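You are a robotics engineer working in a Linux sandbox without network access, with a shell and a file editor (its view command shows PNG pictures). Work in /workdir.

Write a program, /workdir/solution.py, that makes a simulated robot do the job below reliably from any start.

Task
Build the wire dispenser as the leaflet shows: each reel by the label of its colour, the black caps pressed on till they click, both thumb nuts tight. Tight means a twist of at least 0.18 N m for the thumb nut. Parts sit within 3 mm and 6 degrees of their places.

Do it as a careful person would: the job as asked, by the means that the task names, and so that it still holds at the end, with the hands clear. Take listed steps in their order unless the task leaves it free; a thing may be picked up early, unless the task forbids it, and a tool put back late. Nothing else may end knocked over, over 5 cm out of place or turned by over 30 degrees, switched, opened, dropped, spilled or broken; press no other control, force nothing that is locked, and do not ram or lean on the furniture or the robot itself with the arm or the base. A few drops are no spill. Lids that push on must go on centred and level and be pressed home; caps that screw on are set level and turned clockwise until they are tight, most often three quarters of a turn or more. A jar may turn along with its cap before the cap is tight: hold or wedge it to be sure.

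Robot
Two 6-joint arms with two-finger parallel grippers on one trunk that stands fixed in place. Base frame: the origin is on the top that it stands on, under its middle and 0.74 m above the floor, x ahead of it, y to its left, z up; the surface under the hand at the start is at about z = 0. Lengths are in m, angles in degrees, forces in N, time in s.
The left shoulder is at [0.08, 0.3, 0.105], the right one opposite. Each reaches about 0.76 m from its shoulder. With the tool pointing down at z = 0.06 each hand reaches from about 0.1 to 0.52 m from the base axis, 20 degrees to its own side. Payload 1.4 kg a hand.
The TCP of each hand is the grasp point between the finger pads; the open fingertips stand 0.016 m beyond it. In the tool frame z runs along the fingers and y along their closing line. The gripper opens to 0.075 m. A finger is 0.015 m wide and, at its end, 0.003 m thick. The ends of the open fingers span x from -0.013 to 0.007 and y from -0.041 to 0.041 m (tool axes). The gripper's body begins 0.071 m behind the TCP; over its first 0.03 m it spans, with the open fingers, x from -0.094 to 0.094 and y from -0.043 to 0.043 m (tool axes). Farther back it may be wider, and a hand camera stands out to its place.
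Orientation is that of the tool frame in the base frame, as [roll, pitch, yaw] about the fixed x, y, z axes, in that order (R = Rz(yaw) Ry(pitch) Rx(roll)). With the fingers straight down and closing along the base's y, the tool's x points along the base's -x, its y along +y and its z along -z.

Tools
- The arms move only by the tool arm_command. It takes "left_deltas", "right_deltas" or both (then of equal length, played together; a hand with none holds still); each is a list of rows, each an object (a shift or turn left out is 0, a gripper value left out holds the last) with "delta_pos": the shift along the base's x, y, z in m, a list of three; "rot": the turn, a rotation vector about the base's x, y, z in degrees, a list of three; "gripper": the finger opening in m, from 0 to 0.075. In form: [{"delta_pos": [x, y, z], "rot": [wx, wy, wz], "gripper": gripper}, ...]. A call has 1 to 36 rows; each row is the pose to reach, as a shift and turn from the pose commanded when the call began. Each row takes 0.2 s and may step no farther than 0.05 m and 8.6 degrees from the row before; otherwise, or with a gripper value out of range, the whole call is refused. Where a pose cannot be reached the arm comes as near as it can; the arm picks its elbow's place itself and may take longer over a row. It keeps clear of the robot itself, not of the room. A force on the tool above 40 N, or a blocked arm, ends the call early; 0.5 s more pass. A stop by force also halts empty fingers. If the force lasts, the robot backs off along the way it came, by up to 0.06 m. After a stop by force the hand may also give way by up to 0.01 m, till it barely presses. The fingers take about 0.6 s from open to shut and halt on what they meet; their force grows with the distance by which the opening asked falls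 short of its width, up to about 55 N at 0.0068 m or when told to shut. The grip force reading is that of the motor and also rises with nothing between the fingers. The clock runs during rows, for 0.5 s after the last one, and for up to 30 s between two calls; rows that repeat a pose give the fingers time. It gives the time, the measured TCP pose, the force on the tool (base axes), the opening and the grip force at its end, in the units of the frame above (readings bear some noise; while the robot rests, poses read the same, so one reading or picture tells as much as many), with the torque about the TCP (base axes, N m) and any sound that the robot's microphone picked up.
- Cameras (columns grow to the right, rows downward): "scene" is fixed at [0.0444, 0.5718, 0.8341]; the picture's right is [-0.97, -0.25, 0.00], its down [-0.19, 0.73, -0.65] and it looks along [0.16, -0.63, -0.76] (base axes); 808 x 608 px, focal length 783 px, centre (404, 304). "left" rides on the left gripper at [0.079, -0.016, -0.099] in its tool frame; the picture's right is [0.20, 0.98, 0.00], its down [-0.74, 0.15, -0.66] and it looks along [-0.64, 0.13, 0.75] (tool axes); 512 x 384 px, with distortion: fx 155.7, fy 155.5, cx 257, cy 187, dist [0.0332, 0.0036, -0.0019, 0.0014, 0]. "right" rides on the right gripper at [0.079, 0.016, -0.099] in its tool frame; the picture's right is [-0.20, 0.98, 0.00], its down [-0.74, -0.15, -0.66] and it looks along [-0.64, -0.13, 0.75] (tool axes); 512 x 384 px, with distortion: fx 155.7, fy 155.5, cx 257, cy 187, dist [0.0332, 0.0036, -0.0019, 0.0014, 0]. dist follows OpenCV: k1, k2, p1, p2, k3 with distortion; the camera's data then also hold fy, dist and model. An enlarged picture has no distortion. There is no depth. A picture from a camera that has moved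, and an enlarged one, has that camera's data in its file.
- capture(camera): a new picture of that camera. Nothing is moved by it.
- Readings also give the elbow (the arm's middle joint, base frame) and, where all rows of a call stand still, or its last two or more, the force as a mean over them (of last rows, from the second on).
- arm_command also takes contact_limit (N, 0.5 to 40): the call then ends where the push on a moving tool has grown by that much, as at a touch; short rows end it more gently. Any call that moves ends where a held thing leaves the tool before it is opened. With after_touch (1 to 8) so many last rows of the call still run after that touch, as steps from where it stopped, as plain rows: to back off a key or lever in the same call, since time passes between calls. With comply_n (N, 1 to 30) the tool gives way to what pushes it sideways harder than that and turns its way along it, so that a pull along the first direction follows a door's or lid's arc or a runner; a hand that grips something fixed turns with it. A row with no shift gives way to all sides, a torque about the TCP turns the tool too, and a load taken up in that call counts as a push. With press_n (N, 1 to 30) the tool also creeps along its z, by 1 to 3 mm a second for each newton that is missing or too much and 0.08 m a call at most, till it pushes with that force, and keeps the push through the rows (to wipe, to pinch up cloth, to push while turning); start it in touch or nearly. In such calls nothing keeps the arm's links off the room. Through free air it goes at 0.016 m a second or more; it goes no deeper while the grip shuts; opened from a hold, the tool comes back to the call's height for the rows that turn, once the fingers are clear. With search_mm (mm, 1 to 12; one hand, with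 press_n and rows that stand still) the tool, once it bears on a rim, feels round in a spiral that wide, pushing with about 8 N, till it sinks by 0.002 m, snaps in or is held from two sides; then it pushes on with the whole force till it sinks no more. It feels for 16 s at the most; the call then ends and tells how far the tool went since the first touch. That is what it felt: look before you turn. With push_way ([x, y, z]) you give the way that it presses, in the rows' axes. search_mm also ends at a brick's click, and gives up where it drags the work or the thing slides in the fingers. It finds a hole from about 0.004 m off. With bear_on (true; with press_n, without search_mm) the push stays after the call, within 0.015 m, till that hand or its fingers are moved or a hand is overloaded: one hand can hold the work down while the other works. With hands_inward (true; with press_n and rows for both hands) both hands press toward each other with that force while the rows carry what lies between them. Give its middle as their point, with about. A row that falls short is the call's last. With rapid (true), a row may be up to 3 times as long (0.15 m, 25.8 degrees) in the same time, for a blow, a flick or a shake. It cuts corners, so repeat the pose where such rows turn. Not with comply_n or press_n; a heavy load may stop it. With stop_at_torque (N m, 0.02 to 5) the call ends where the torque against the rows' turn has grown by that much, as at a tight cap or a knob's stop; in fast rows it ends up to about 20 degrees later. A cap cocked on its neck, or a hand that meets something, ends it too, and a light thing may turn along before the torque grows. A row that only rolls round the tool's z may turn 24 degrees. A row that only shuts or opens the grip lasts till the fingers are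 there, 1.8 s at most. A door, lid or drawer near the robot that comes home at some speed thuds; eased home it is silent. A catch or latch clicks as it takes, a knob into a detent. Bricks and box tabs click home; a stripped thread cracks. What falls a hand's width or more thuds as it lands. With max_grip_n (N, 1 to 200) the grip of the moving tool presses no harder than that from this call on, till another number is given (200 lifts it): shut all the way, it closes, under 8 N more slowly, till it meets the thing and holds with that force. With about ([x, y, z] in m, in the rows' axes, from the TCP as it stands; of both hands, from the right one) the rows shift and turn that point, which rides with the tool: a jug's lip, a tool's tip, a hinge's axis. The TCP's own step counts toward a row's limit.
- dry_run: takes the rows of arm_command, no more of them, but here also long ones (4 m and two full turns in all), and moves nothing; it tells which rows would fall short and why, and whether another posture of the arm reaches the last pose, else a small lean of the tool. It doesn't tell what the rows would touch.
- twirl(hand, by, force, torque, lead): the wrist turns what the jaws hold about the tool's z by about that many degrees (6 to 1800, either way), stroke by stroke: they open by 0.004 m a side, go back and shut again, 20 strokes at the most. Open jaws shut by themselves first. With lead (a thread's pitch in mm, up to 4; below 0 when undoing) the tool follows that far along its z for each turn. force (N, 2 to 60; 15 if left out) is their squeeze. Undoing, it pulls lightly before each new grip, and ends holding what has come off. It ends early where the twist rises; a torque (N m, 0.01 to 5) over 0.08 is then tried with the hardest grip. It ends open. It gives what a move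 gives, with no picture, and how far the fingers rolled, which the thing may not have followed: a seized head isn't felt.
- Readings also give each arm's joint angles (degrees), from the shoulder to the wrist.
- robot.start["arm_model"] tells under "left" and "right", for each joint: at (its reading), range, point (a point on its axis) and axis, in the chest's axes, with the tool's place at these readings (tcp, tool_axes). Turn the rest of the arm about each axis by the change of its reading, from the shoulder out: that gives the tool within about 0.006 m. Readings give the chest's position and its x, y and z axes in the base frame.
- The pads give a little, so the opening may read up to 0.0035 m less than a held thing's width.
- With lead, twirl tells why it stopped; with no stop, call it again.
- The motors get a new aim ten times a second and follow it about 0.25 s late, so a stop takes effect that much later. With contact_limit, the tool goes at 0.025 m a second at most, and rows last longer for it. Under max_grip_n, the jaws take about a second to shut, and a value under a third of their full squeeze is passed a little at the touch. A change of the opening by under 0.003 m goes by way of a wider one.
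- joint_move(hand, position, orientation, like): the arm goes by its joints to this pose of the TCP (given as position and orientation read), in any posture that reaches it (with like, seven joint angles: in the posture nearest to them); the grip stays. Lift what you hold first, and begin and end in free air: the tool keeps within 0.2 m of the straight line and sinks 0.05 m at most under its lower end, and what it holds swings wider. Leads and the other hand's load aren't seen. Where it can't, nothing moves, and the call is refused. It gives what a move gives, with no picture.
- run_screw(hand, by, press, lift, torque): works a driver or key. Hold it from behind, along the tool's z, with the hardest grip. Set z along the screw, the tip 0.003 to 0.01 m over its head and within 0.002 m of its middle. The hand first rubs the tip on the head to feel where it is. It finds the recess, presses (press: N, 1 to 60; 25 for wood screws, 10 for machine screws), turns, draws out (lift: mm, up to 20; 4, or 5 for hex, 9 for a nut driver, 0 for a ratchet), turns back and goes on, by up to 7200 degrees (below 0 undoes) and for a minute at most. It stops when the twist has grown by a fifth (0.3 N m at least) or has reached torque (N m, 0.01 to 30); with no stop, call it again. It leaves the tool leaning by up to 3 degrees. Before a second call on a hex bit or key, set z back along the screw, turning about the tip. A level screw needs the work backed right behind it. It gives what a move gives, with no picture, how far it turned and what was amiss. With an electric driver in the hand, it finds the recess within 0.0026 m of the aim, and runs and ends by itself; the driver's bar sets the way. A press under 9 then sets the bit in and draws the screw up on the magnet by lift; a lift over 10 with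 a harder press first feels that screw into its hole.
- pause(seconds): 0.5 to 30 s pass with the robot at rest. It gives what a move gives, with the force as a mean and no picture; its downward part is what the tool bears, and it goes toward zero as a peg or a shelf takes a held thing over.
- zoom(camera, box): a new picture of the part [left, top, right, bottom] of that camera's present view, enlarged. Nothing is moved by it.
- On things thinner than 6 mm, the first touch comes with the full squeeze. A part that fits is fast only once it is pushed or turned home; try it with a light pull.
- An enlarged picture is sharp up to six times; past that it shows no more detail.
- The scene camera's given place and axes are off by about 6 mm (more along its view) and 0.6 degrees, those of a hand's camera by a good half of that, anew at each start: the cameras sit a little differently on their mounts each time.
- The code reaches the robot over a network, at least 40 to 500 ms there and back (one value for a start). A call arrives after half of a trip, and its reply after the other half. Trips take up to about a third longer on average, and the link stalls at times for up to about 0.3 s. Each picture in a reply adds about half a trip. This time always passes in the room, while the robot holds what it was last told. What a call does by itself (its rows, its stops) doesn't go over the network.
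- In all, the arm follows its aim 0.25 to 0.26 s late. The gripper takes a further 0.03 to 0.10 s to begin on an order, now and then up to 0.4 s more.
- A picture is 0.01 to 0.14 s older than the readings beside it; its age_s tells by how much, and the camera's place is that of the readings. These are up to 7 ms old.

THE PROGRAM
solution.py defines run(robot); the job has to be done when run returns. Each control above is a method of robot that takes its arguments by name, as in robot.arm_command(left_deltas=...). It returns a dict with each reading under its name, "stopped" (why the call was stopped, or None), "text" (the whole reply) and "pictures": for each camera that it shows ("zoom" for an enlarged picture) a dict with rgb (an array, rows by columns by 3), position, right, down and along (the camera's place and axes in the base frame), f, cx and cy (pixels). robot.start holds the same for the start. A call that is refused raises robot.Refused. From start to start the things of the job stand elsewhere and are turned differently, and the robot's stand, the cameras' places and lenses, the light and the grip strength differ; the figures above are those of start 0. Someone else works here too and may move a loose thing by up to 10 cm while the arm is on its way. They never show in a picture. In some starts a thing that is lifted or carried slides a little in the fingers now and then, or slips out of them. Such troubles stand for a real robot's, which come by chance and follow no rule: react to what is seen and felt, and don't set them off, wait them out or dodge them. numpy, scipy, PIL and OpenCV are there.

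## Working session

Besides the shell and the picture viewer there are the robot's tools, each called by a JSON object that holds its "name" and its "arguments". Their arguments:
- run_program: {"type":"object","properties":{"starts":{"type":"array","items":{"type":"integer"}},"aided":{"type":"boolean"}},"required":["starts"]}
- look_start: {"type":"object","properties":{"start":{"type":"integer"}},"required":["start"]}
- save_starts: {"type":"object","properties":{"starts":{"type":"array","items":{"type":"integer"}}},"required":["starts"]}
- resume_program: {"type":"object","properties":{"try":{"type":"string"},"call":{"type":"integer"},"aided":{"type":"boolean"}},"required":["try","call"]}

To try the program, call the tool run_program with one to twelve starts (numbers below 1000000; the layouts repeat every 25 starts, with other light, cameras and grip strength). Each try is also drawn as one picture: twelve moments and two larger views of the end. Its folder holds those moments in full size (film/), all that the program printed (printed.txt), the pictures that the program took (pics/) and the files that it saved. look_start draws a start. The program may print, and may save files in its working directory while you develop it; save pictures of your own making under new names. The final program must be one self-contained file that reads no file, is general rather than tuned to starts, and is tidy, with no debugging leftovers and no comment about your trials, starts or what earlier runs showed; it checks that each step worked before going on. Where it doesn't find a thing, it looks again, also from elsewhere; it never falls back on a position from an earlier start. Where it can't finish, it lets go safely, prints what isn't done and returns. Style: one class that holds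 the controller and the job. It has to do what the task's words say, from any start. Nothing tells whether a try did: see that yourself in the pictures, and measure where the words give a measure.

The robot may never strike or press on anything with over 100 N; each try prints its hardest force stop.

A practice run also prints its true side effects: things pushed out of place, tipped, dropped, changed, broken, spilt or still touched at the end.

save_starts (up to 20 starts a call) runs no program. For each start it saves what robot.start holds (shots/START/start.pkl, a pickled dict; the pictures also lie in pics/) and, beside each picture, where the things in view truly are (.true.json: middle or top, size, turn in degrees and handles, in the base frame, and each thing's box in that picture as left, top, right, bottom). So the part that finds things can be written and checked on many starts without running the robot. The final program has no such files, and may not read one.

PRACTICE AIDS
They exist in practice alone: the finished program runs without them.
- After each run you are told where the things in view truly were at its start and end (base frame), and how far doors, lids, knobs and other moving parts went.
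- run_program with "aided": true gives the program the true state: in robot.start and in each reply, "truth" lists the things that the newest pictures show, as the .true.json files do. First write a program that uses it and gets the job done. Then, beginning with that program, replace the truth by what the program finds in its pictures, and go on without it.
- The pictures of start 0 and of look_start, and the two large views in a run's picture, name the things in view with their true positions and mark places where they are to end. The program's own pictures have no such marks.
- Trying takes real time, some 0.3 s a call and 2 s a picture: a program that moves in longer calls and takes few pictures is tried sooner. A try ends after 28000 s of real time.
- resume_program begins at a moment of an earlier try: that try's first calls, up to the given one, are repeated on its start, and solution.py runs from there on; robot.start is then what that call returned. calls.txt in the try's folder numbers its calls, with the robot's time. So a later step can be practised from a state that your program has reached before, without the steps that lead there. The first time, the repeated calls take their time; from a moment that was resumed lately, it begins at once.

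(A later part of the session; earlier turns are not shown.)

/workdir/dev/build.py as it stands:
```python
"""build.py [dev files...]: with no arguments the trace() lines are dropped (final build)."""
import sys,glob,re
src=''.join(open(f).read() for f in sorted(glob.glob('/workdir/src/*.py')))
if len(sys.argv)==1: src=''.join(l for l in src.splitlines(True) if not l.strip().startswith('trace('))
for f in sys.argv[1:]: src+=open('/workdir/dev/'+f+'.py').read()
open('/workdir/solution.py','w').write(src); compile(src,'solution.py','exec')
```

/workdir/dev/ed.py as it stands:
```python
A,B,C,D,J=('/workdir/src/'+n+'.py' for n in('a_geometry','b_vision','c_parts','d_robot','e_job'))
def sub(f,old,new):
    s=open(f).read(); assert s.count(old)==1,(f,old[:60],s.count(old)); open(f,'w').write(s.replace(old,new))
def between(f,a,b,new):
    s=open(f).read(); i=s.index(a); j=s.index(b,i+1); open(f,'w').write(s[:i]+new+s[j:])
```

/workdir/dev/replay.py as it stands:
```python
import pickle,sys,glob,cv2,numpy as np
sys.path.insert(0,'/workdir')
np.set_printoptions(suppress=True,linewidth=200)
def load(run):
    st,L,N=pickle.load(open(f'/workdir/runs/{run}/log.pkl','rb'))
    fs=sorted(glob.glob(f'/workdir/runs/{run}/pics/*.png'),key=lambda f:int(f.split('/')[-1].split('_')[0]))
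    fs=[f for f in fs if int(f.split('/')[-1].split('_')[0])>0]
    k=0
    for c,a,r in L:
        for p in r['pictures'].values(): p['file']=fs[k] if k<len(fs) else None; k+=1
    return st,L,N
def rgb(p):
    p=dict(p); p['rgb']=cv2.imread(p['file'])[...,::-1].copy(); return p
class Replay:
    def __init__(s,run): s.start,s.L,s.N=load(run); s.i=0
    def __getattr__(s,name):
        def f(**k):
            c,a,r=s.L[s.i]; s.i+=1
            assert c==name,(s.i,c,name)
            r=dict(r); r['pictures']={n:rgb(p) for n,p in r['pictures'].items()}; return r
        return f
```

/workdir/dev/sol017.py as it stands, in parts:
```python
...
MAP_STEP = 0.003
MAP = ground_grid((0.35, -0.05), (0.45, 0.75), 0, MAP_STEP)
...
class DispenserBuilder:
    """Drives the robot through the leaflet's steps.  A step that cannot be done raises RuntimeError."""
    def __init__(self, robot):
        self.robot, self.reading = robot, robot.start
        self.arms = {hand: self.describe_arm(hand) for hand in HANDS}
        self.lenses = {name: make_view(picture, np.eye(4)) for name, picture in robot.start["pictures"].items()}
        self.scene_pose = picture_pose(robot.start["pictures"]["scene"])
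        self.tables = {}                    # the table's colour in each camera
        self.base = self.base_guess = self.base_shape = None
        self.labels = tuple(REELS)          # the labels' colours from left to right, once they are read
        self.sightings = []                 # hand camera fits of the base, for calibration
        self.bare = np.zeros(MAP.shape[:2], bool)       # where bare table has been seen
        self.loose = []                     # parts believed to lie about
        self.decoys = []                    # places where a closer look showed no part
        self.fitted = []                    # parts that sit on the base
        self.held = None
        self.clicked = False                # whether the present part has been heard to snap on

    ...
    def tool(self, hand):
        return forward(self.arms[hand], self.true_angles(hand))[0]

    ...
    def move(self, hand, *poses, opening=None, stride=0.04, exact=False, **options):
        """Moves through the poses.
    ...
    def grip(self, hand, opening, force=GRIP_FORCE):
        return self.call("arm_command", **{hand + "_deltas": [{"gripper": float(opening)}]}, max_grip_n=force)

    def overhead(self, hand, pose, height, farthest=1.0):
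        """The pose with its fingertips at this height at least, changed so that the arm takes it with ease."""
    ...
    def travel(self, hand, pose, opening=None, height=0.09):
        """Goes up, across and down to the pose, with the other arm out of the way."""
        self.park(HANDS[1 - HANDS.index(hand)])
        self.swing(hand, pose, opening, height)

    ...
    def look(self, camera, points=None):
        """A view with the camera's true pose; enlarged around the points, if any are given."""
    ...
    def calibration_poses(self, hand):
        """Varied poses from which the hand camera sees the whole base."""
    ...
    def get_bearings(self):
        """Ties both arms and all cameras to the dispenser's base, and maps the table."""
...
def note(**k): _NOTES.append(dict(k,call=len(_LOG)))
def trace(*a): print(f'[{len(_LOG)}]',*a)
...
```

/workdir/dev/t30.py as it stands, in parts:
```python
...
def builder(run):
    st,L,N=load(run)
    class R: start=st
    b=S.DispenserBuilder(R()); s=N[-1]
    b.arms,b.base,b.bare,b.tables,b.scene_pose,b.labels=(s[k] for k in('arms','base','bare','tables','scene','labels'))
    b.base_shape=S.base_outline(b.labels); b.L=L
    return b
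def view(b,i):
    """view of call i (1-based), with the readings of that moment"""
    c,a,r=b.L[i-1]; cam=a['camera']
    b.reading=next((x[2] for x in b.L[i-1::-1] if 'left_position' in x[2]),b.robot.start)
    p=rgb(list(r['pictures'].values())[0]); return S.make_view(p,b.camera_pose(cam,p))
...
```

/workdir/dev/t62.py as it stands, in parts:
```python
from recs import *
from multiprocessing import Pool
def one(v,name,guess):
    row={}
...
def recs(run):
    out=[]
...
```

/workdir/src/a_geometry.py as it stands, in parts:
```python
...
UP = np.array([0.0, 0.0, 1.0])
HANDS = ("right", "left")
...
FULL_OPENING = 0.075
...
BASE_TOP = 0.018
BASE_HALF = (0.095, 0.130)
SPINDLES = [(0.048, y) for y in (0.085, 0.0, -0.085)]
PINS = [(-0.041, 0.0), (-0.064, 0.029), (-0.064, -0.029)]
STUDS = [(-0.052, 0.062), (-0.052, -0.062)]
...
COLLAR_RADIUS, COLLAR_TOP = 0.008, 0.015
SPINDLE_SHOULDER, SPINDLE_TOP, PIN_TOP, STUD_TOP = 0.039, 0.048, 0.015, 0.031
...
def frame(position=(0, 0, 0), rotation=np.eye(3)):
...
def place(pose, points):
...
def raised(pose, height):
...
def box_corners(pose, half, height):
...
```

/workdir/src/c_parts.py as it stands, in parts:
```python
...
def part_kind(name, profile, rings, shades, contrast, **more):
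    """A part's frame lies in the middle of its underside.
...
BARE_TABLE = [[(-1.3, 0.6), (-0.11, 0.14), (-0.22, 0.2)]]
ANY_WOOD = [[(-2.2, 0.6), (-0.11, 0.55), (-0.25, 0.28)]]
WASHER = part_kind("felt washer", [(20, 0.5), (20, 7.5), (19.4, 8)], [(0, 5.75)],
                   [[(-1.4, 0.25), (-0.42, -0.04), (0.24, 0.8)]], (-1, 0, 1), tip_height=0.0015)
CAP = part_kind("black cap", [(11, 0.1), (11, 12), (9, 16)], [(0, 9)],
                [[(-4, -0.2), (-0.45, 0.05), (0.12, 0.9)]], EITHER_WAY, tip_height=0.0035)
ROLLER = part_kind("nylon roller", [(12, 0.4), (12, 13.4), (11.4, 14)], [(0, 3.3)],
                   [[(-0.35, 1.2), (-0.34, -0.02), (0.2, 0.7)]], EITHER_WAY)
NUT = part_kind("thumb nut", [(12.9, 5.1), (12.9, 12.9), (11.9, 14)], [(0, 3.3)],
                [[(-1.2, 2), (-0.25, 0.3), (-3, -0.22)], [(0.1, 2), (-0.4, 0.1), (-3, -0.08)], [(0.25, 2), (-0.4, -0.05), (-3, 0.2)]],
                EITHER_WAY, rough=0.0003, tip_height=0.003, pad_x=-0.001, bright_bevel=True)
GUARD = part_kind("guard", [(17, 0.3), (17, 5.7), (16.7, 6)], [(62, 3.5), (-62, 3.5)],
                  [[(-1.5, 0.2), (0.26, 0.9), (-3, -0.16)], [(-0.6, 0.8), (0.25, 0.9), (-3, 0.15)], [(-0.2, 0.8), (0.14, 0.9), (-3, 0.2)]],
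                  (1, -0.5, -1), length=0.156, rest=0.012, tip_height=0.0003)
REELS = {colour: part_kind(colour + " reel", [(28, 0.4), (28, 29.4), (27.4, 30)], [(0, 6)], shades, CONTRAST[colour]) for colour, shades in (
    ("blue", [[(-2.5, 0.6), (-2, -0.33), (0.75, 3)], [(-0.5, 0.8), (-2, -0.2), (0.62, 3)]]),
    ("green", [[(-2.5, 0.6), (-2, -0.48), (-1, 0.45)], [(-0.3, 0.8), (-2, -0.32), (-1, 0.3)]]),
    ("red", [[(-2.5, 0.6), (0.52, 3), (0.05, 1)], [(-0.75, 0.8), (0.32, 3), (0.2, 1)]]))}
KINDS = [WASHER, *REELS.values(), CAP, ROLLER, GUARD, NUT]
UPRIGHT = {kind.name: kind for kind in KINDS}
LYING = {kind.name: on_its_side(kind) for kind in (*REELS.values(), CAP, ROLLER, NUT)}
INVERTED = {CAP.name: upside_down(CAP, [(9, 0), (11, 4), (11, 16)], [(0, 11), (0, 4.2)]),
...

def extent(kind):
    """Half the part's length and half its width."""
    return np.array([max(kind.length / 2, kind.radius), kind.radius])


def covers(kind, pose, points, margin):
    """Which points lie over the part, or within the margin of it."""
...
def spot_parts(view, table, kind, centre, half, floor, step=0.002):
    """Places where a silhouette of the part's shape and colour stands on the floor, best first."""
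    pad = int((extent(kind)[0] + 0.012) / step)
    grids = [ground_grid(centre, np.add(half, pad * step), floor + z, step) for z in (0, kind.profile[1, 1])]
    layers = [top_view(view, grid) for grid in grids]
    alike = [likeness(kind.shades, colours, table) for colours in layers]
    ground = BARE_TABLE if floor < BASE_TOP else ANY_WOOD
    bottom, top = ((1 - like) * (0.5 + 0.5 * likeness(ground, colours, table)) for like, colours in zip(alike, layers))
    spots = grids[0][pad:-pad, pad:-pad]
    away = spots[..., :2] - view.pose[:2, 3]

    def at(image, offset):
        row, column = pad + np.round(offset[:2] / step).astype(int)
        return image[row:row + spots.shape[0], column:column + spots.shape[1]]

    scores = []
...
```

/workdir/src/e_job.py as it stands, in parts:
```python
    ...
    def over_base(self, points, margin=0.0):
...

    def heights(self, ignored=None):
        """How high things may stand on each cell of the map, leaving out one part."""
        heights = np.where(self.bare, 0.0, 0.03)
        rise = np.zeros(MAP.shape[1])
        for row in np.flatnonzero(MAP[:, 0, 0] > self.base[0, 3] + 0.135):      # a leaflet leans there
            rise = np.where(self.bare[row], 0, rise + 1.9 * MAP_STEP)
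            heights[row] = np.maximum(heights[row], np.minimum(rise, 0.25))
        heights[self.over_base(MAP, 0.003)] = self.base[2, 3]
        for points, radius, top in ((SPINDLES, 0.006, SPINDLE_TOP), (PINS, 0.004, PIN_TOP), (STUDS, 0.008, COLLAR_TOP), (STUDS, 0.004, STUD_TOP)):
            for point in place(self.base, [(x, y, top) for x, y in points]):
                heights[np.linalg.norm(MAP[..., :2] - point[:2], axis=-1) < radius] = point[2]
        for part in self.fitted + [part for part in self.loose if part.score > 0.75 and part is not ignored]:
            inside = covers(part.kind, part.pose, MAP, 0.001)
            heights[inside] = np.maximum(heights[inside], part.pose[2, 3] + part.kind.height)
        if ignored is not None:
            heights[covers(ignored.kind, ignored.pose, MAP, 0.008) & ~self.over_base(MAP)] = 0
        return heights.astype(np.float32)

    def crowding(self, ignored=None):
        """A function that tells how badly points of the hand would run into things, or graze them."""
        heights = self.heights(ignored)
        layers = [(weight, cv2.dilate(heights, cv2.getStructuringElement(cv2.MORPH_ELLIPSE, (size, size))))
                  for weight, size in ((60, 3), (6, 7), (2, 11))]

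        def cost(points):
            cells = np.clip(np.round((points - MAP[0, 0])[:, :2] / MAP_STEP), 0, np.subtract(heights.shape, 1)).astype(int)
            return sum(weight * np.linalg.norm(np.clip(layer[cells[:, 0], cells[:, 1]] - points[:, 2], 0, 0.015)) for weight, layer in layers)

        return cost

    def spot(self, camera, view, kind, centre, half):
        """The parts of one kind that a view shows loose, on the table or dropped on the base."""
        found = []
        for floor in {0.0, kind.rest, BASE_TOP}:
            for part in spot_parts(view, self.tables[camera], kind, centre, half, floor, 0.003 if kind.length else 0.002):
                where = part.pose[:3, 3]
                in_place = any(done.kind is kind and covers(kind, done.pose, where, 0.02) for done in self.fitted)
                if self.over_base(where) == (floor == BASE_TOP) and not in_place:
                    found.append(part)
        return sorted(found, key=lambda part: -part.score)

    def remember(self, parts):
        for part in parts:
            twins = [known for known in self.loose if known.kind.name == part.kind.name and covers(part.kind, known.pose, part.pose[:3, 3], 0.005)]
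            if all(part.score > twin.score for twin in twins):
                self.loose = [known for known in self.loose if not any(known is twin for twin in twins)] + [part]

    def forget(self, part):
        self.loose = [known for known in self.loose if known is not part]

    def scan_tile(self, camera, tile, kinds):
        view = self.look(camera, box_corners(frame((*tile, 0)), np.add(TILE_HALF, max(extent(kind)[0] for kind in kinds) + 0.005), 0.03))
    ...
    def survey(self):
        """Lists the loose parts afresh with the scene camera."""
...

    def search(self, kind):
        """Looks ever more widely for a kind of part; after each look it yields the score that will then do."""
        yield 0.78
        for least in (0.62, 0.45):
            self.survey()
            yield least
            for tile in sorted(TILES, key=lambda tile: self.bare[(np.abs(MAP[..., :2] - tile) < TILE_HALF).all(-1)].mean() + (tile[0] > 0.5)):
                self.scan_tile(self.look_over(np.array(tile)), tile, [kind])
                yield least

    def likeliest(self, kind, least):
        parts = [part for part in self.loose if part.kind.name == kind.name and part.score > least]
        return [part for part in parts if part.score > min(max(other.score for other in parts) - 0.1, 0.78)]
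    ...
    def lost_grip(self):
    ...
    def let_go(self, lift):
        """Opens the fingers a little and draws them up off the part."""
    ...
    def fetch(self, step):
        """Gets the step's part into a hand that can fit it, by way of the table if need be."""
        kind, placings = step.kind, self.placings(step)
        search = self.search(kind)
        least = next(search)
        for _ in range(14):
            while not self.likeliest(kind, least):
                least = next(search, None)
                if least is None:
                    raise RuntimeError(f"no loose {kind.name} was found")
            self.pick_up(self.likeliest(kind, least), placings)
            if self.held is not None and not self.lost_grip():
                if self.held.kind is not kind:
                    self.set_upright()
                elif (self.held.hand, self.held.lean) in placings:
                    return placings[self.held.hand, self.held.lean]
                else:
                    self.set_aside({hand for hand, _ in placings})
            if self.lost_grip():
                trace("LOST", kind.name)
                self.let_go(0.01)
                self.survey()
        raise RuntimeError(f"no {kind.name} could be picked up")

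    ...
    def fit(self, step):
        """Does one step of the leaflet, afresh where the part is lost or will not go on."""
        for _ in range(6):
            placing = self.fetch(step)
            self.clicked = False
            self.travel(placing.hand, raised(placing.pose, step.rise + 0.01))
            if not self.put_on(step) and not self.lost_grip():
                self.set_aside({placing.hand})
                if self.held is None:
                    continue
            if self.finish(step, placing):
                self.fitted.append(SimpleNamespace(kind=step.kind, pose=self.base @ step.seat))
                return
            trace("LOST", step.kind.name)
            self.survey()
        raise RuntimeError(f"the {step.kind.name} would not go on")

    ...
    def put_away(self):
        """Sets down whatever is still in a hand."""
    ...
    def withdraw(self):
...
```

```bash
cd /workdir
PYTHONPATH=dev python3 - <<'E'
from ed import *
between(J,"    def spot(self","    def remember",'''    def spot(self, camera, view, kind, centre, half):
        """The parts of one kind that a view shows loose: on the table or, after a fall, on the dispenser."""
        rests = {0.0: lambda point: not self.over_base(point), BASE_TOP: self.over_base}
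        rests[kind.rest] = rests[0.0]
        for done in self.fitted if kind.name in self.fallen else []:
            rests[round(done.top, 3)] = lambda point: any(
                abs(other.top - point[2]) < 0.002 and covers(other.kind, other.pose, point, 0.003) for other in self.fitted)
        found = [part for floor, rests_there in rests.items()
                 for part in spot_parts(view, self.tables[camera], kind, centre, half, floor, 0.003 if kind.length else 0.002)
                 if rests_there(part.pose[:3, 3]) and not self.is_fitted(part, view)]
        return sorted(found, key=lambda part: -part.score)

    def is_fitted(self, part, view):
        """Whether what the view shows as this part is one that is already in its place."""
        eye = view.pose[:3, 3]
        ray = place(part.pose, UP * part.kind.middle) - eye
        return any(done.kind.name == part.kind.name
                   and covers(done.kind, done.pose, eye + ray * (done.top - done.kind.height / 2 - eye[2]) / ray[2], 0.003)
                   for done in self.fitted)

''')
sub(J,"""            yield least
            for tile in sorted(""","""            yield least
            for hand in HANDS if kind.name in self.fallen else ():
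                for pose in self.calibration_poses(hand)[:3]:
                    self.travel(hand, pose, FULL_OPENING)
                    self.scan_tile(hand, self.base[:2, 3], [kind])
                    yield least
            for tile in sorted(""")
sub(J,"""                self.let_go(0.01)
                self.survey()
""","""                self.let_go(0.01)
                self.note_fall(kind)
""")
sub(J,"""            trace("LOST", step.kind.name)
            self.survey()
""","""            trace("LOST", step.kind.name)
            self.note_fall(step.kind)
""")
sub(J,"""    def search(self, kind):""","""    def note_fall(self, kind):
        self.fallen.add(kind.name)
        self.survey()

    def search(self, kind):""")
sub(J,"""                self.fitted.append(SimpleNamespace(kind=step.kind, pose=self.base @ step.seat))""",
"""                seat = self.base @ step.seat
                self.fitted.append(SimpleNamespace(kind=step.kind, pose=seat, top=seat[2, 3] + step.kind.height))""")
sub(D,"""        self.fitted = []                    # parts that sit on the base
""","""        self.fitted = []                    # parts that sit on the base
        self.fallen = set()                 # the names of parts that have slipped from the fingers
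""")
sub(C,"""    ground = BARE_TABLE if floor < BASE_TOP else ANY_WOOD
""","""    ground = BARE_TABLE if floor < BASE_TOP else ANY_WOOD if floor == BASE_TOP else ANYTHING
""")
sub(C,"""WASHER = part_kind(""","""ANYTHING = [[(-9, 9)] * 3]
WASHER = part_kind(""")
sub(C,"for kind in (*REELS.values(), CAP, ROLLER, NUT)}","for kind in KINDS if kind is not GUARD}")
E
cat > dev/probe9.py <<'E'

def _probe(robot):
    b=DispenserBuilder(robot); b.get_bearings()
    rng=np.random.default_rng(int(abs(b.base[1,3])*1e6))
    _search=b.search
    def search(kind):
        for k,least in enumerate(_search(kind)):
            if kind.name in b.fallen and k>7:
                if least>.5:
                    b.survey(); yield .45
                    for hand in HANDS:
                        b.travel(hand,b.calibration_poses(hand)[0],FULL_OPENING); b.scan_tile(hand,b.base[:2,3],[kind]); yield .45
                return
            yield least
    b.search=search
    _fetch=b.fetch; state={}
    def fetch(step):
        placing=_fetch(step)
        if state.get('drop'):
            state['drop']=False
            hand=placing.hand; here=b.tool(hand); goal=raised(placing.pose,step.rise+.01)
            pts=[here[:3,3]+(goal[:3,3]-here[:3,3])*s for s in np.linspace(0,.97,40)]
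            pts=[p for p in pts if b.over_base(p,.005)] or [goal[:3,3]]
            p=pts[rng.integers(len(pts))]+np.r_[rng.normal(0,.008,2),0]
            b.travel(hand,b.overhead(hand,frame(np.r_[p[:2],0],goal[:3,:3]),.09))
            if not b.lost_grip():
                b.held=None; b.grip(hand,step.kind.opening+.004)
            b.held=None
            trace('DROPPED',step.kind.name,(np.linalg.inv(b.base)@b.tool(hand))[:3,3].round(3))
            b.move(hand,b.overhead(hand,raised(b.tool(hand),.03),.1))
            box=box_corners(b.base,np.add(BASE_HALF,.03),0)
            b.look(hand,box); note(what='drop',name=step.kind.name,fitted=list(b.fitted),hand=hand)
            b.note_fall(step.kind)
            b.look('scene',box); note(what='dropscene',name=step.kind.name)
            trace('TRUTH',[(t['name'][-6:],(place(np.linalg.inv(b.base),t.get('middle',t.get('centre')))*1000).round().tolist()) for t in b.reading.get('truth',[]) if step.kind.name[-3:] in t['name'][-4:] and ('reel' not in t['name'] or step.kind.name[:3] in t['name'])])
            placing=_fetch(step)
            trace('RECOVERED',step.kind.name)
        return placing
    b.fetch=fetch
    steps=b.steps()
    for k,step in enumerate(steps):
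        if b.reading['time']>2100: break
        last=k+1==len(steps) or steps[k+1].kind is not step.kind
        state['drop']=last
        trace("=====",step.kind.name,step.seat[:2,3],b.reading["time"])
        try: b.fit(step)
        except RuntimeError as e:
            trace('FAILED',step.kind.name,e)
            try:
                b.put_away()
                if b.held is not None: b.let_go(.03)
            except RuntimeError: break
    b.withdraw()
_run=_probe
E
python3 - <<'E'
import json,glob
print(json.load(open(glob.glob('/workdir/shots/3/pics/*scene.true.json')[0]))[:1] if isinstance(json.load(open(glob.glob('/workdir/shots/3/pics/*scene.true.json')[0])),list) else str(json.load(open(glob.glob('/workdir/shots/3/pics/*scene.true.json')[0])))[:600])
E
grep -rl truth runs/00[3-8]*/printed.txt | head -3; grep -n "truth" dev/*.py | head
```

```text
{'time_s': 0.0, 'things': [{'name': 'felt washer', 'centre': [0.143, -0.088, 0.004], 'size': [0.04, 0.038, 0.008], 'yaw': 113.0, 'tilt': 0, 'foot_top_z': [0.0, 0.008], 'box': [431, 371, 460, 397]}, {'name': 'blue wire reel', 'centre': [0.285, 0.055, 0.015], 'size': [0.056, 0.056, 0.03], 'yaw': 6.0, 'tilt': 0, 'foot_top_z': [0.0, 0.03], 'box': [275, 365, 319, 411]}, {'name': 'nylon roller', 'centre': [0.324, -0.42, 0.007], 'size': [0.024, 0.023, 0.014], 'yaw': 177.0, 'tilt': 0, 'foot_top_z': [0.0, 0.014], 'box': [478, 204, 492, 219]}, {'name': 'felt washer', 'centre': [0.214, -0.206, 0.004], 's
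runs/003_start5/printed.txt
runs/008_start21/printed.txt
dev/mkresume.py:5:st=dict(st); st['pictures']={c:dict(p,rgb=np.zeros(p['rgb'].shape,np.uint8)) for c,p in st['pictures'].items()}; st.pop('truth',None)
dev/probe1.py:6:    truth=s.call('capture',camera='scene')['truth']
dev/probe1.py:12:        T=[t for t in truth if name in t['name'] and 'guard' not in t['name']]
dev/probe5.py:8:        T=r.get('truth') or []
dev/probe5.py:24:    r=self.call('capture',camera=hand); print(str(r.get('truth'))[:300],nut())
dev/probe7.py:7:    note(what='posture',name=name,truth=_force[0],guess=guess)
dev/probe7.py:16:        for truth in ('lying','inv','lying','up')[:2 if kind is ROLLER else 4]:
dev/probe7.py:19:            part=b.roll(hand,part,heading); _force[0]=truth
dev/probe7.py:21:            if truth=='inv' and kind.name in INVERTED: part.kind=INVERTED[kind.name]
dev/probe7.py:22:            trace('rolled to',truth,part.pose[:3,3].round(4),heading)
```

```bash
cd /workdir && python3 - <<'E'
s=open('dev/probe9.py').read()
a=s.index("            trace('TRUTH'"); b=s.index("\n",a)
s=s[:a]+"""            trace('TRUTH',[((place(np.linalg.inv(b.base),t['centre'])*1000).round().tolist(),t.get('tilt')) for t in _LOG[-1][2].get('truth') or [] if step.kind.name[-3:]==t['name'][-3:] and ('reel' not in t['name'] or step.kind.name[:3] in t['name'])])"""+s[b:]
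s=s.replace("state['drop']=last","state['drop']=rng.random()<(.45 if 'reel' in step.kind.name else .65)")
open('dev/probe9.py','w').write(s)
E
python3 dev/build.py hook probe9 && cd dev && cat > t68.py <<'E'
from recs import *
b=builder('017_start45')
NS=S.SimpleNamespace
for st in b.steps()[:8]:
    seat=b.base@st.seat; b.fitted.append(NS(kind=st.kind,pose=seat,top=seat[2,3]+st.kind.height))
b.fallen={k.name for k in S.KINDS}
n=[i+1 for i,(c,a,r) in enumerate(b.L) if a.get('camera')=='scene' and i>280 and i<340]
print(n)
for i in n[5:9]:
    v=view(b,i)
    for k in S.KINDS:
        P=b.spot('scene',v,k,b.base[:2,3],S.TILE_HALF)
        print(i,k.name,[(round(float(p.score),2),(S.place(np.linalg.inv(b.base),p.pose[:3,3])*1000).round().tolist()) for p in P[:5]])
E
python3 t68.py
```

```text
[305, 306, 307, 308, 309, 310, 311, 312, 313, 314, 315, 316, 317, 318, 319]
310 felt washer []
310 blue reel []
310 green reel []
310 red reel []
310 black cap []
310 nylon roller [(0.71, [56.0, -89.0, 8.0]), (0.69, [42.0, -82.0, 38.0]), (0.41, [-52.0, -62.0, -0.0]), (0.41, [-52.0, 62.0, -0.0])]
310 guard []
310 thumb nut []
311 felt washer []
311 blue reel []
311 green reel []
311 red reel []
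311 black cap []
311 nylon roller [(0.69, [41.0, -83.0, 38.0]), (0.66, [53.0, -87.0, 8.0]), (0.56, [48.0, 92.0, 8.0]), (0.54, [43.0, 84.0, 38.0]), (0.45, [44.0, -3.0, 38.0])]
311 guard []
311 thumb nut [(0.49, [44.0, 84.0, 38.0]), (0.46, [39.0, 84.0, 55.0]), (0.41, [55.0, 88.0, 8.0])]
312 felt washer []
312 blue reel []
312 green reel []
312 red reel []
312 black cap []
312 nylon roller [(0.69, [42.0, -81.0, 38.0]), (0.64, [54.0, -86.0, 8.0]), (0.52, [42.0, 83.0, 38.0]), (0.51, [51.0, 88.0, 8.0]), (0.43, [40.0, -4.0, 38.0])]
312 guard []
312 thumb nut [(0.44, [46.0, 85.0, 38.0]), (0.44, [38.0, 83.0, 55.0]), (0.44, [54.0, 87.0, 8.0])]
313 felt washer []
313 blue reel []
313 green reel []
313 red reel []
313 black cap []
313 nylon roller [(0.65, [42.0, -84.0, 38.0]), (0.63, [54.0, -84.0, 8.0]), (0.54, [52.0, 89.0, 8.0]), (0.53, [42.0, 81.0, 38.0]), (0.41, [-52.0, -62.0, -0.0])]
313 guard []
313 thumb nut [(0.5, [44.0, 86.0, 38.0]), (0.48, [39.0, 84.0, 55.0]), (0.46, [54.0, 88.0, 8.0])]
```

```bash
cd /workdir && PYTHONPATH=dev python3 - <<'E'
from ed import *
between(J,"    def heights(self","    def crowding",'''    def relief(self):
        """How high the dispenser, as far as it is built, stands on each cell of the map."""
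        relief = self.over_base(MAP, 0.003) * self.base[2, 3]
        for points, radius, top in ((SPINDLES, 0.006, SPINDLE_TOP), (PINS, 0.004, PIN_TOP), (STUDS, 0.008, COLLAR_TOP), (STUDS, 0.004, STUD_TOP)):
            for point in place(self.base, [(x, y, top) for x, y in points]):
                relief[np.linalg.norm(MAP[..., :2] - point[:2], axis=-1) < radius] = point[2]
        return np.max([relief] + [covers(part.kind, part.pose, MAP, 0.001) * top_of(part) for part in self.fitted], 0)

    def heights(self, ignored=None):
        """How high things may stand on each cell of the map, leaving out one part."""
        heights = np.where(self.bare, 0.0, 0.03)
        rise = np.zeros(MAP.shape[1])
        for row in np.flatnonzero(MAP[:, 0, 0] > self.base[0, 3] + 0.135):      # a leaflet leans there
            rise = np.where(self.bare[row], 0, rise + 1.9 * MAP_STEP)
            heights[row] = np.maximum(heights[row], np.minimum(rise, 0.25))
        heights[self.over_base(MAP, 0.003)] = 0
        for part in self.loose:
            if part.score > 0.75 and part is not ignored:
                heights = np.maximum(heights, covers(part.kind, part.pose, MAP, 0.001) * top_of(part))
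        if ignored is not None:
            heights[covers(ignored.kind, ignored.pose, MAP, 0.008) & ~self.over_base(MAP)] = 0
        return np.maximum(heights, self.relief()).astype(np.float32)

''')
between(J,"    def spot(self","    def is_fitted",'''    def spot(self, camera, view, kind, centre, half):
        """The parts of one kind that a view shows loose: on the table or, after a fall, on the dispenser."""
        floors, relief, found = {0.0, kind.rest, BASE_TOP}, None, []
        if kind.name in self.fallen and self.over_base(np.r_[centre[:2], 0], max(half)):
            floors, relief = floors | {round(top_of(part), 3) for part in self.fitted}, self.relief()
        for floor in floors:
            for part in spot_parts(view, self.tables[camera], kind, centre, half, floor, 0.003 if kind.length else 0.002):
                if floor > BASE_TOP:
                    rests = abs(relief[covers(kind, part.pose, MAP, -0.003)].max(initial=0) - floor) < 0.002
                else:
                    rests = self.over_base(part.pose[:3, 3]) == (floor == BASE_TOP)
                if rests and not self.is_fitted(part, view):
                    found.append(part)
        return sorted(found, key=lambda part: -part.score)

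''')
sub(J,"(done.top - done.kind.height / 2 - eye[2])","(done.pose[2, 3] + done.kind.middle - eye[2])")
sub(J,"""                seat = self.base @ step.seat
                self.fitted.append(SimpleNamespace(kind=step.kind, pose=seat, top=seat[2, 3] + step.kind.height))""",
"""                self.fitted.append(SimpleNamespace(kind=step.kind, pose=self.base @ step.seat))""")
sub(C,"def extent(kind):","""def top_of(part):
    return part.pose[2, 3] + part.kind.height


def extent(kind):""")
E
python3 dev/build.py hook probe9 && cd dev && python3 t68.py | grep -v "\[\]" && python3 t29.py 15
```

```text
[305, 306, 307, 308, 309, 310, 311, 312, 313, 314, 315, 316, 317, 318, 319]
310 nylon roller [(0.41, [-52.0, -62.0, -0.0]), (0.41, [-52.0, 62.0, -0.0])]
311 nylon roller [(0.53, [31.0, 81.0, 55.0]), (0.41, [-51.0, 62.0, -0.0]), (0.41, [35.0, 3.0, 55.0]), (0.41, [-51.0, -62.0, -0.0])]
311 thumb nut [(0.46, [39.0, 84.0, 55.0])]
312 nylon roller [(0.54, [31.0, 81.0, 55.0]), (0.41, [-52.0, -62.0, -0.0]), (0.41, [-52.0, 62.0, -0.0])]
312 thumb nut [(0.44, [38.0, 83.0, 55.0])]
313 nylon roller [(0.54, [31.0, 81.0, 55.0]), (0.41, [-52.0, -62.0, -0.0]), (0.41, [-51.0, 62.0, -0.0])]
313 thumb nut [(0.48, [39.0, 84.0, 55.0])]
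15 0.69 [ 0.38 -0.29] 33 e reel(0.6,0.0,0.49,0.12,l36) roller(1.7,0.1,0.38,-0.43,l6)
```

```bash
cd /workdir && PYTHONPATH=dev python3 - <<'E'
from ed import *
sub(J,"{round(top_of(part), 3) for part in self.fitted}","{round(top_of(part), 3) for part in self.fitted if part.kind.radius > 0.015}")
E
python3 dev/build.py hook probe9
```

```text
(no output)
```

{"name": "run_program", "arguments": {"starts": [46,47,48,49,50,51,52,53,54,56], "aided": true}}

```text
start 46: the program ran to its end; ended at 2184 s after 889 calls; force stops 0; side effects: none; picture: runs/021_start46/film.png
truly, at the start (base frame, m): felt washer middle [0.338, 0.292, 0.004], turned 40.0 degrees; blue wire reel middle [0.286, 0.412, 0.015], turned 167.0 degrees; nylon roller middle [0.6, -0.27, 0.007], turned -102.0 degrees; felt washer middle [0.359, 0.218, 0.004], turned 104.0 degrees; green wire reel middle [0.409, 0.392, 0.015], turned 158.0 degrees; nylon roller middle [0.208, -0.062, 0.007], turned -45.0 degrees; felt washer middle [0.476, 0.247, 0.004], turned -79.0 degrees; red wire reel middle [0.254, 0.209, 0.015], turned 9.0 degrees; nylon roller middle [0.315, -0.311, 0.007], turned 138.0 degrees; roller guard middle [0.455, -0.222, 0.015], turned -86.0 degrees; spindle cap middle [0.257, -0.126, 0.008], turned 1.0 degrees; spindle cap middle [0.391, -0.231, 0.008], turned -104.0 degrees; spindle cap middle [0.333, -0.149, 0.008], turned 80.0 degrees; thumb nut middle [0.198, -0.286, 0.007], turned -145.0 degrees; thumb nut middle [0.439, -0.341, 0.007], turned -141.0 degrees; wooden rest middle [0.455, -0.222, 0.006], turned -86.0 degrees
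truly, at the end (base frame, m): felt washer middle [0.437, 0.068, 0.022], turned -11.0 degrees; blue wire reel middle [0.423, 0.104, 0.041], turned 99.0 degrees; nylon roller middle [0.6, -0.27, 0.007], turned -102.0 degrees; green wire reel middle [0.283, 0.449, 0.028], turned 75.0 degrees; nylon roller middle [0.208, -0.062, 0.007], turned -45.0 degrees; felt washer middle [0.422, 0.02, 0.022], turned -124.0 degrees; red wire reel middle [0.254, 0.209, 0.015], turned 9.0 degrees; nylon roller middle [0.315, -0.311, 0.007], turned 138.0 degrees; roller guard middle [0.455, -0.222, 0.015], turned -86.0 degrees; spindle cap middle [0.257, -0.126, 0.008], turned 1.0 degrees; spindle cap middle [0.391, -0.231, 0.008], turned -104.0 degrees; spindle cap middle [0.333, -0.149, 0.008], turned 80.0 degrees; thumb nut middle [0.198, -0.286, 0.007], turned -145.0 degrees; thumb nut middle [0.439, -0.341, 0.007], turned -141.0 degrees; teal t-shirt middle [0.212, -0.639, 0.022]; red jig peg middle [0.306, 0.543, 0.027], turned 90.0 degrees
  blue reel:  
   green reel:  
   red reel: 1.00@0.256,0.208 
   black cap: 1.00@0.335,-0.150 1.00@0.259,-0.127 0.99@0.393,-0.232 0.55@0.088,-0.210 
   nylon roller: 1.00@0.211,-0.063 1.00@0.317,-0.311 1.00@0.602,-0.270 0.58@0.536,0.033 0.57@0.534,0.013 0.57@0.537,-0.029 0.56@0.536,0.219 0.56@0.537,-0.180 
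   guard: 0.94@0.462,-0.226 
   thumb nut: 1.00@0.201,-0.287 1.00@0.443,-0.342
[829] TRUTH [([-94.0, 430.0, 10.0], 90)]
[844] survey 
   felt washer:  
   blue reel:  
   green reel:  
   red reel: 1.00@0.256,0.208 
   black cap: 1.00@0.335,-0.150 0.99@0.259,-0.127 0.99@0.393,-0.232 0.55@0.088,-0.210 
   nylon roller: 1.00@0.211,-0.063 1.00@0.318,-0.311 1.00@0.602,-0.270 0.57@0.536,0.032 0.57@0.537,-0.029 0.56@0.536,0.219 0.56@0.537,-0.180 
   guard: 0.93@0.462,-0.226 
   thumb nut: 1.00@0.201,-0.287 1.00@0.443,-0.342
[880] survey 
   felt washer:  
   blue reel:  
   green reel:  
   red reel: 1.00@0.256,0.208 
   black cap: 1.00@0.335,-0.150 0.99@0.393,-0.232 0.99@0.259,-0.127 0.55@0.088,-0.210 
   nylon roller: 1.00@0.211,-0.063 1.00@0.317,-0.311 1.00@0.602,-0.270 0.57@0.536,0.032 0.57@0.537,-0.029 0.56@0.536,0.219 0.56@0.537,-0.180 
   guard: 0.93@0.462,-0.226 
   thumb nut: 1.00@0.201,-0.287 1.00@0.443,-0.341
[888] FAILED green reel no loose green reel was found
cpu 308
................................................................................................................................................................................................................................................................................................................................................................................................................................................................................................................................................................................................................................................................................................................................................................................................................................................................................................................................................................................................................................................................................................................................................................................................................................................

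start 47: the program ran to its end; ended at 2344 s after 939 calls; force stops 0; side effects: none; picture: runs/021_start47/film.png
truly, at the start (base frame, m): felt washer middle [0.249, -0.02, 0.004], turned -114.0 degrees; blue wire reel middle [0.45, 0.249, 0.015], turned 105.0 degrees; nylon roller middle [0.335, -0.344, 0.007], turned -127.0 degrees; felt washer middle [0.556, 0.21, 0.004], turned -139.0 degrees; green wire reel middle [0.375, 0.136, 0.015], turned 61.0 degrees; nylon roller middle [0.587, -0.375, 0.007], turned -31.0 degrees; felt washer middle [0.482, 0.087, 0.004], turned -83.0 degrees; red wire reel middle [0.279, 0.233, 0.015], turned -142.0 degrees; nylon roller middle [0.173, -0.153, 0.007], turned -148.0 degrees; roller guard middle [0.442, -0.355, 0.015], turned -78.0 degrees; spindle cap middle [0.203, -0.107, 0.008], turned -92.0 degrees; spindle cap middle [0.212, -0.21, 0.008], turned 102.0 degrees; spindle cap middle [0.313, -0.231, 0.008], turned -61.0 degrees; thumb nut middle [0.13, -0.255, 0.007], turned -81.0 degrees; thumb nut middle [0.268, -0.301, 0.007], turned 82.0 degrees; yellow jig peg middle [0.405, 0.391, 0.027], turned 90.0 degrees
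truly, at the end (base frame, m): blue wire reel middle [0.423, 0.005, 0.041], turned -8.0 degrees; nylon roller middle [0.311, -0.051, 0.025], turned -42.0 degrees; felt washer middle [0.423, 0.005, 0.022], turned 177.0 degrees; green wire reel middle [0.423, -0.08, 0.041], turned -92.0 degrees; nylon roller middle [0.312, -0.109, 0.025], turned 32.0 degrees; felt washer middle [0.476, 0.035, 0.017], turned -90.0 degrees; red wire reel middle [0.424, -0.165, 0.033], turned -160.0 degrees; roller guard middle [0.324, -0.081, 0.036], turned 90.0 degrees; spindle cap middle [0.423, -0.08, 0.065], turned -99.0 degrees; spindle cap middle [0.423, 0.005, 0.065], turned 124.0 degrees; spindle cap middle [0.423, -0.165, 0.065], turned -84.0 degrees; thumb nut middle [0.323, -0.018, 0.046], turned 110.0 degrees; thumb nut middle [0.303, -0.349, 0.012], turned -77.0 degrees; teal t-shirt middle [0.212, -0.739, 0.022]; red jig peg middle [0.305, 0.439, 0.027], turned 90.0 degrees
902]   stroke 41 [0.2 0.4 2.9] [-0.27, -0.2, 0.08] [1.5, -2.7, 2.7] 0.024
[905]     settle [0.2 3.6 4.4]
[906]     settle [ 0.7  0.5 -0.9]
[908]   stroke 40 [0.8 0.7 2.8] [-0.05, -0.07, 0.05] [-1.5, 1.8, -0.5] 0.024
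[911]     settle [-0.4  2.2  3.6]
[912]     settle [ 0.6  0.8 -0.3]
[914]   stroke 41 [0.6 0.6 4. ] [-0.32, -0.14, 0.08] [1.0, -3.0, 3.5] 0.0236
[917]     settle [0.3 2.8 3.2]
[918]     settle [0.8 0.1 0.5]
[920]   stroke 41 [0.5 0.8 3.6] [-0.34, -0.17, 0.12] [0.6, -2.3, 4.3] 0.0242
[923]     settle [-0.2  3.5  3.9]
[924]     settle [ 0.2 -0.  -1.7]
  #926 t=2317.0 arm_command: stopped in row 8 (left hand):  | stopped in row 8 (left hand): the torque grew by the amount asked; the commanded pose is now the measured one
[926]   stroke -180 [-3.7 -1.1  3.1] [-0.19, 0.03, -0.07] [2.7, -0.8, 2.9] 0.0243
[929]     settle [-0.1  3.5  2.3]
[930]     settle [0.8 0.5 0.2]
  #932 t=2329.4 arm_command: stopped in row 3 (left hand):  | stopped in row 3 (left hand): the torque grew by the amount asked; the commanded pose is now the measured one
[932]   stroke -144 [-1.9 -1.4  5.1] [-0.03, -0.07, -0.31] [3.5, -3.1, 4.0] 0.0239
[936] sight left 160 18 [0.41 0.59 0.37 5.9  6.55 4.19] [0.8 1.5 0.5] [0.14 0.11 0.05]
[937] seated thumb nut 0.97 [-0.1 -0.   0.6] [ 0.1 -0.1 -0. ]
cpu 614
................................................................................................................................................................................................................................................................................................................................................................................................................................................................................................................................................................................................................................................................................................................................................................................................................................................................................................................................................................................................................................................................................................................................................................................................................................................

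start 48: the program ran to its end; ended at 2483 s after 1085 calls; force stops 0; side effects: none; picture: runs/021_start48/film.png
truly, at the start (base frame, m): felt washer middle [0.15, 0.213, 0.004], turned -155.0 degrees; blue wire reel middle [0.39, 0.256, 0.015], turned -91.0 degrees; nylon roller middle [0.35, -0.245, 0.007], turned 172.0 degrees; felt washer middle [0.175, 0.03, 0.004], turned 165.0 degrees; green wire reel middle [0.618, 0.277, 0.015], turned -120.0 degrees; nylon roller middle [0.272, -0.329, 0.007], turned 50.0 degrees; felt washer middle [0.297, 0.26, 0.004], turned -175.0 degrees; red wire reel middle [0.373, 0.364, 0.015], turned 75.0 degrees; nylon roller middle [0.414, -0.312, 0.007], turned -1.0 degrees; roller guard middle [0.47, -0.235, 0.015], turned -90.0 degrees; spindle cap middle [0.205, -0.122, 0.008], turned -178.0 degrees; spindle cap middle [0.234, -0.162, 0.008], turned 97.0 degrees; spindle cap middle [0.402, -0.181, 0.008], turned -179.0 degrees; thumb nut middle [0.272, -0.213, 0.007], turned 108.0 degrees; thumb nut middle [0.353, -0.299, 0.007], turned -149.0 degrees; wooden rest middle [0.47, -0.235, 0.006], turned -90.0 degrees
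truly, at the end (base frame, m): felt washer middle [0.423, 0.02, 0.022], turned -178.0 degrees; blue wire reel middle [0.406, 0.176, 0.024], turned -129.0 degrees; nylon roller middle [0.35, -0.245, 0.007], turned 172.0 degrees; felt washer middle [0.424, 0.105, 0.022], turned -146.0 degrees; green wire reel middle [0.497, 0.08, 0.024], turned 155.0 degrees; nylon roller middle [0.272, -0.329, 0.007], turned 50.0 degrees; felt washer middle [0.392, 0.089, 0.026], turned -173.0 degrees; red wire reel middle [0.423, -0.065, 0.033], turned 96.0 degrees; nylon roller middle [0.414, -0.312, 0.007], turned -1.0 degrees; roller guard middle [0.47, -0.235, 0.015], turned -90.0 degrees; spindle cap middle [0.235, 0.052, 0.011], turned 140.0 degrees; spindle cap middle [0.423, 0.105, 0.065], turned 110.0 degrees; spindle cap middle [0.211, 0.074, 0.011], turned 141.0 degrees; thumb nut middle [0.272, -0.213, 0.007], turned 108.0 degrees; thumb nut middle [0.353, -0.299, 0.007], turned -149.0 degrees; teal t-shirt middle [0.212, -0.639, 0.022]
eel:  
   red reel: 1.00@0.425,-0.058 
   black cap: 0.94@0.236,0.056 0.56@0.088,-0.207 
   nylon roller: 1.00@0.278,-0.324 1.00@0.355,-0.239 1.00@0.419,-0.305 0.57@0.532,-0.032 0.56@0.532,-0.013 0.56@0.543,-0.232 0.56@0.522,0.167 
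   guard: 0.97@0.474,-0.227 
   thumb nut: 1.00@0.277,-0.209 1.00@0.359,-0.293
[1048] pick black cap [0.236 0.056 0.   ] left -54 12 0.01 direct
[1052] loose black cap 0.97 [235.3  52.9  -2.3] [-2.7  1.9 -2.3] lying 47.9
[1052] pick black cap [ 0.235  0.053 -0.002] right 48 18 0.08 direct
[1058] loose black cap 0.62 [210.2  79.6   3.6] [-3.1 -5.3  3.6] up -0.0
[1058] pick black cap [0.21  0.08  0.004] left -56 12 0.01 direct
[1064] loose black cap 0.87 [209.6  75.2  -1.2] [-2.6  2.6 -1.2] lying 46.2
[1069] pick black cap [0.348 0.085 0.018] left -22 12 0.01 direct
[1074] loose black cap 0.23 [363.7 131.4  14.2] [-1.4 -2.  -3.8] up 0.0
[1075] loose black cap 0.89 [326.8  86.2   6.5] [  0.8  -0.5 -11.5] lying 77.0
[1075] pick black cap [0.327 0.086 0.007] right 77 18 1.82 direct
[1080] loose black cap 0.94 [233.   56.9   0.5] [ 2.1 -5.3  0.5] lying 48.7
[1080] pick black cap [0.233 0.057 0.   ] right 49 18 0.08 direct
[1083] loose black cap 0.62 [210.2  79.9   3.3] [-2.8 -5.   3.3] up -0.0
[1083] FAILED black cap no black cap could be picked up
cpu 829
................................................................................................................................................................................................................................................................................................................................................................................................................................................................................................................................................................................................................................................................................................................................................................................................................................................................................................................................................................................................................................................................................................................................................................................................................................................

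start 49: the program ran to its end; ended at 2181 s after 874 calls; force stops 0; side effects: none; picture: runs/021_start49/film.png
truly, at the start (base frame, m): felt washer middle [0.141, -0.228, 0.004], turned -88.0 degrees; blue wire reel middle [0.337, 0.087, 0.015], turned -85.0 degrees; nylon roller middle [0.187, -0.577, 0.007], turned -54.0 degrees; felt washer middle [0.477, 0.068, 0.004], turned 40.0 degrees; green wire reel middle [0.418, -0.036, 0.015], turned -18.0 degrees; nylon roller middle [0.546, -0.545, 0.007], turned 37.0 degrees; felt washer middle [0.205, -0.055, 0.004], turned 141.0 degrees; red wire reel middle [0.134, 0.033, 0.015], turned -91.0 degrees; nylon roller middle [0.195, -0.379, 0.007], turned -111.0 degrees; roller guard middle [0.477, -0.574, 0.015], turned -93.0 degrees; spindle cap middle [0.29, -0.462, 0.008], turned 106.0 degrees; spindle cap middle [0.234, -0.453, 0.008], turned -114.0 degrees; spindle cap middle [0.458, -0.453, 0.008], turned -74.0 degrees; thumb nut middle [0.103, -0.571, 0.007], turned 107.0 degrees; thumb nut middle [0.362, -0.642, 0.007], turned -53.0 degrees; red jig peg middle [0.405, 0.239, 0.027], turned 90.0 degrees
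truly, at the end (base frame, m): felt washer middle [0.422, -0.28, 0.022], turned -51.0 degrees; blue wire reel middle [0.422, -0.195, 0.041], turned -125.0 degrees; nylon roller middle [0.335, -0.28, 0.025], turned 29.0 degrees; felt washer middle [0.443, -0.229, 0.022], turned -2.0 degrees; green wire reel middle [0.423, -0.279, 0.041], turned -71.0 degrees; nylon roller middle [0.311, -0.309, 0.025], turned 45.0 degrees; felt washer middle [0.423, -0.195, 0.022], turned 83.0 degrees; red wire reel middle [0.375, -0.439, 0.024], turned 142.0 degrees; nylon roller middle [0.311, -0.251, 0.025], turned -91.0 degrees; roller guard middle [0.477, -0.574, 0.015], turned -93.0 degrees; spindle cap middle [0.423, -0.195, 0.065], turned -172.0 degrees; spindle cap middle [0.407, -0.216, 0.064], turned -28.0 degrees; spindle cap middle [0.423, -0.28, 0.065], turned -19.0 degrees; thumb nut middle [0.103, -0.571, 0.007], turned 107.0 degrees; thumb nut middle [0.362, -0.642, 0.007], turned -53.0 degrees; teal t-shirt middle [0.212, -0.939, 0.022]
-3.0, 7.0], 0), ([22.0, -124.0, 7.0], 0), ([-68.0, 27.0, 7.0], 0)]
[845] pick nylon roller [ 0.411 -0.395  0.018] right 45 6 0.1 direct
[848] loose nylon roller 1.0 [ 410.5 -395.9   18.9] [-1.5 -1.9  0.9] up -0.0
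[850] loose nylon roller 0.92 [ 410.3 -395.6   18.9] [-0.2  0.3 -0. ] up -0.0
[851]     settle [-0.8 -0.4 -1.2]
[852]     settle [ 0.2 -0.6 -0.7]
[853]     down [0.5 0.3 2.1]
[854]     down [ 0.2 -0.  -1.9]
[855] take 45 6 0.023 [1.2, 0.3, -0.5]
[856] RECOVERED nylon roller
[858] held 0.91 0 [-3.2  0.1 14.6] [-1.   0.1 -1.9] 0.3
[860] sight right 213 86 [0.3  0.24 0.42 2.9  3.66 2.97] [ 0.2  0.3 -0.3] [0.14 0.15 0.01]
[860] line [  1.1   0.2 -33.5] [0. 0. 0.] [-0.1, 0.0, 1.2]
[861]     settle [ 0.2  0.2 -0.5]
[862] held 1.0 0 [-3.2  0.1 14.7] [-0.  -0.1  0.1] 0.3
[864] sight right 209 86 [0.28 0.2  0.36 2.61 3.36 2.86] [-0.1  0.2 -0.2] [ 0.14  0.14 -0.02]
[864] line [ -0.5  -0.5 -18.3] [0. 0. 0.] [-0.5, 0.3, 2.1]
[866] held 1.0 0 [-3.1  0.1 14.5] [ 0.1  0.  -0.2] 0.2
[868] sight right 203 94 [0.3  0.18 0.33 2.47 3.25 3.05] [0.1 0.8 0. ] [0.15 0.18 0.06]
[868] line [-0.5 -0.3 -2.7] [0. 0. 0.] [-0.5, -1.0, 2.0]
[872] sight right 215 89 [0.28 0.2  0.36 2.74 3.39 2.86] [0.  0.3 0.4] [ 0.16  0.12 -0.01]
[873] seated nylon roller 1.0 [-0.2  0.3  0. ] [ 0.1 -0.2 -0. ]
cpu 800
................................................................................................................................................................................................................................................................................................................................................................................................................................................................................................................................................................................................................................................................................................................................................................................................................................................................................................................................................................................................................................................................................................................................................................................................................................................

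start 50: the program ran to its end; ended at 2446 s after 1008 calls; force stops 0; side effects: none; picture: runs/021_start50/film.png
truly, at the start (base frame, m): felt washer middle [0.466, 0.155, 0.004], turned -157.0 degrees; blue wire reel middle [0.267, 0.217, 0.015], turned 129.0 degrees; nylon roller middle [0.388, -0.392, 0.007], turned -22.0 degrees; felt washer middle [0.218, -0.037, 0.004], turned 135.0 degrees; green wire reel middle [0.56, 0.213, 0.015], turned 170.0 degrees; nylon roller middle [0.22, -0.183, 0.007], turned 6.0 degrees; felt washer middle [0.112, 0.179, 0.004], turned 54.0 degrees; red wire reel middle [0.132, -0.039, 0.015], turned -136.0 degrees; nylon roller middle [0.478, -0.222, 0.007], turned 95.0 degrees; roller guard middle [0.47, -0.335, 0.015], turned -90.0 degrees; spindle cap middle [0.232, -0.297, 0.008], turned -21.0 degrees; spindle cap middle [0.388, -0.24, 0.008], turned -2.0 degrees; spindle cap middle [0.401, -0.31, 0.008], turned 95.0 degrees; thumb nut middle [0.352, -0.328, 0.007], turned -94.0 degrees; thumb nut middle [0.332, -0.376, 0.007], turned 35.0 degrees; yellow jig peg middle [0.405, 0.391, 0.027], turned 90.0 degrees
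truly, at the end (base frame, m): 
tle [-1.3 -1.4  2.2]
[973]     settle [-1.2 -0.9 -1. ]
[974]     settle [0.5 1.3 0.2]
[976]   stroke 122 [-0.1  0.5  4.1] [-0.04, 0.02, 0.09] [3.8, 1.3, 3.2] 0.0244
[979]     settle [-1.1 -1.2  1.5]
[980]     settle [-0.5  0.4  0. ]
[982]   stroke 122 [0.3 0.2 3.1] [-0.02, 0.0, 0.05] [1.9, 1.1, 3.9] 0.0245
[985]     settle [-3.2 -1.6  2.2]
[986]     settle [ 0.5  0.3 -0.8]
[988]   stroke 122 [-0.   0.7  2.4] [-0.12, 0.05, 0.11] [3.1, 1.7, 2.1] 0.0246
[991]     settle [-3.4 -1.2  1.9]
[992]     settle [ 1.4 -0.  -0.6]
  #994 t=2416.8 arm_command: stopped in row 9 (right hand): | stopped in row 9 (right hand): the torque grew by the amount asked; the commanded pose is now the measured one
[994]   stroke -106 [ 0.7 -1.7  2.9] [0.04, -0.02, -0.22] [-0.7, -0.5, 0.8] 0.024
[997]     settle [-1.2 -0.3  2.4]
[998]     settle [ 0.6  1.6 -1.3]
[999]     settle [-0.9 -1.6  0.3]
  #1001 t=2431.8 arm_command: stopped in row 4 (right hand): | stopped in row 4 (right hand): the torque grew by the amount asked; the commanded pose is now the measured one
[1001]   stroke -71 [ 1.5 -1.4  4.8] [-0.05, -0.01, -0.2] [-0.8, 0.9, 2.6] 0.0238
[1005] sight right 171 49 [0.37 0.24 0.47 3.46 6.3  1.58] [-0.8 -0.3  0.2] [ 0.03  0.07 -0.14]
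[1006] seated thumb nut 0.97 [0.5 0.  0.7] [-0.1  0.3 -0. ]
cpu 557
................................................................................................................................................................................................................................................................................................................................................................................................................................................................................................................................................................................................................................................................................................................................................................................................................................................................................................................................................................................................................................................................................................................................................................................................................................................

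start 51: the program ran to its end; ended at 2802 s after 1180 calls; force stops 0; side effects: none; picture: runs/021_start51/film.png
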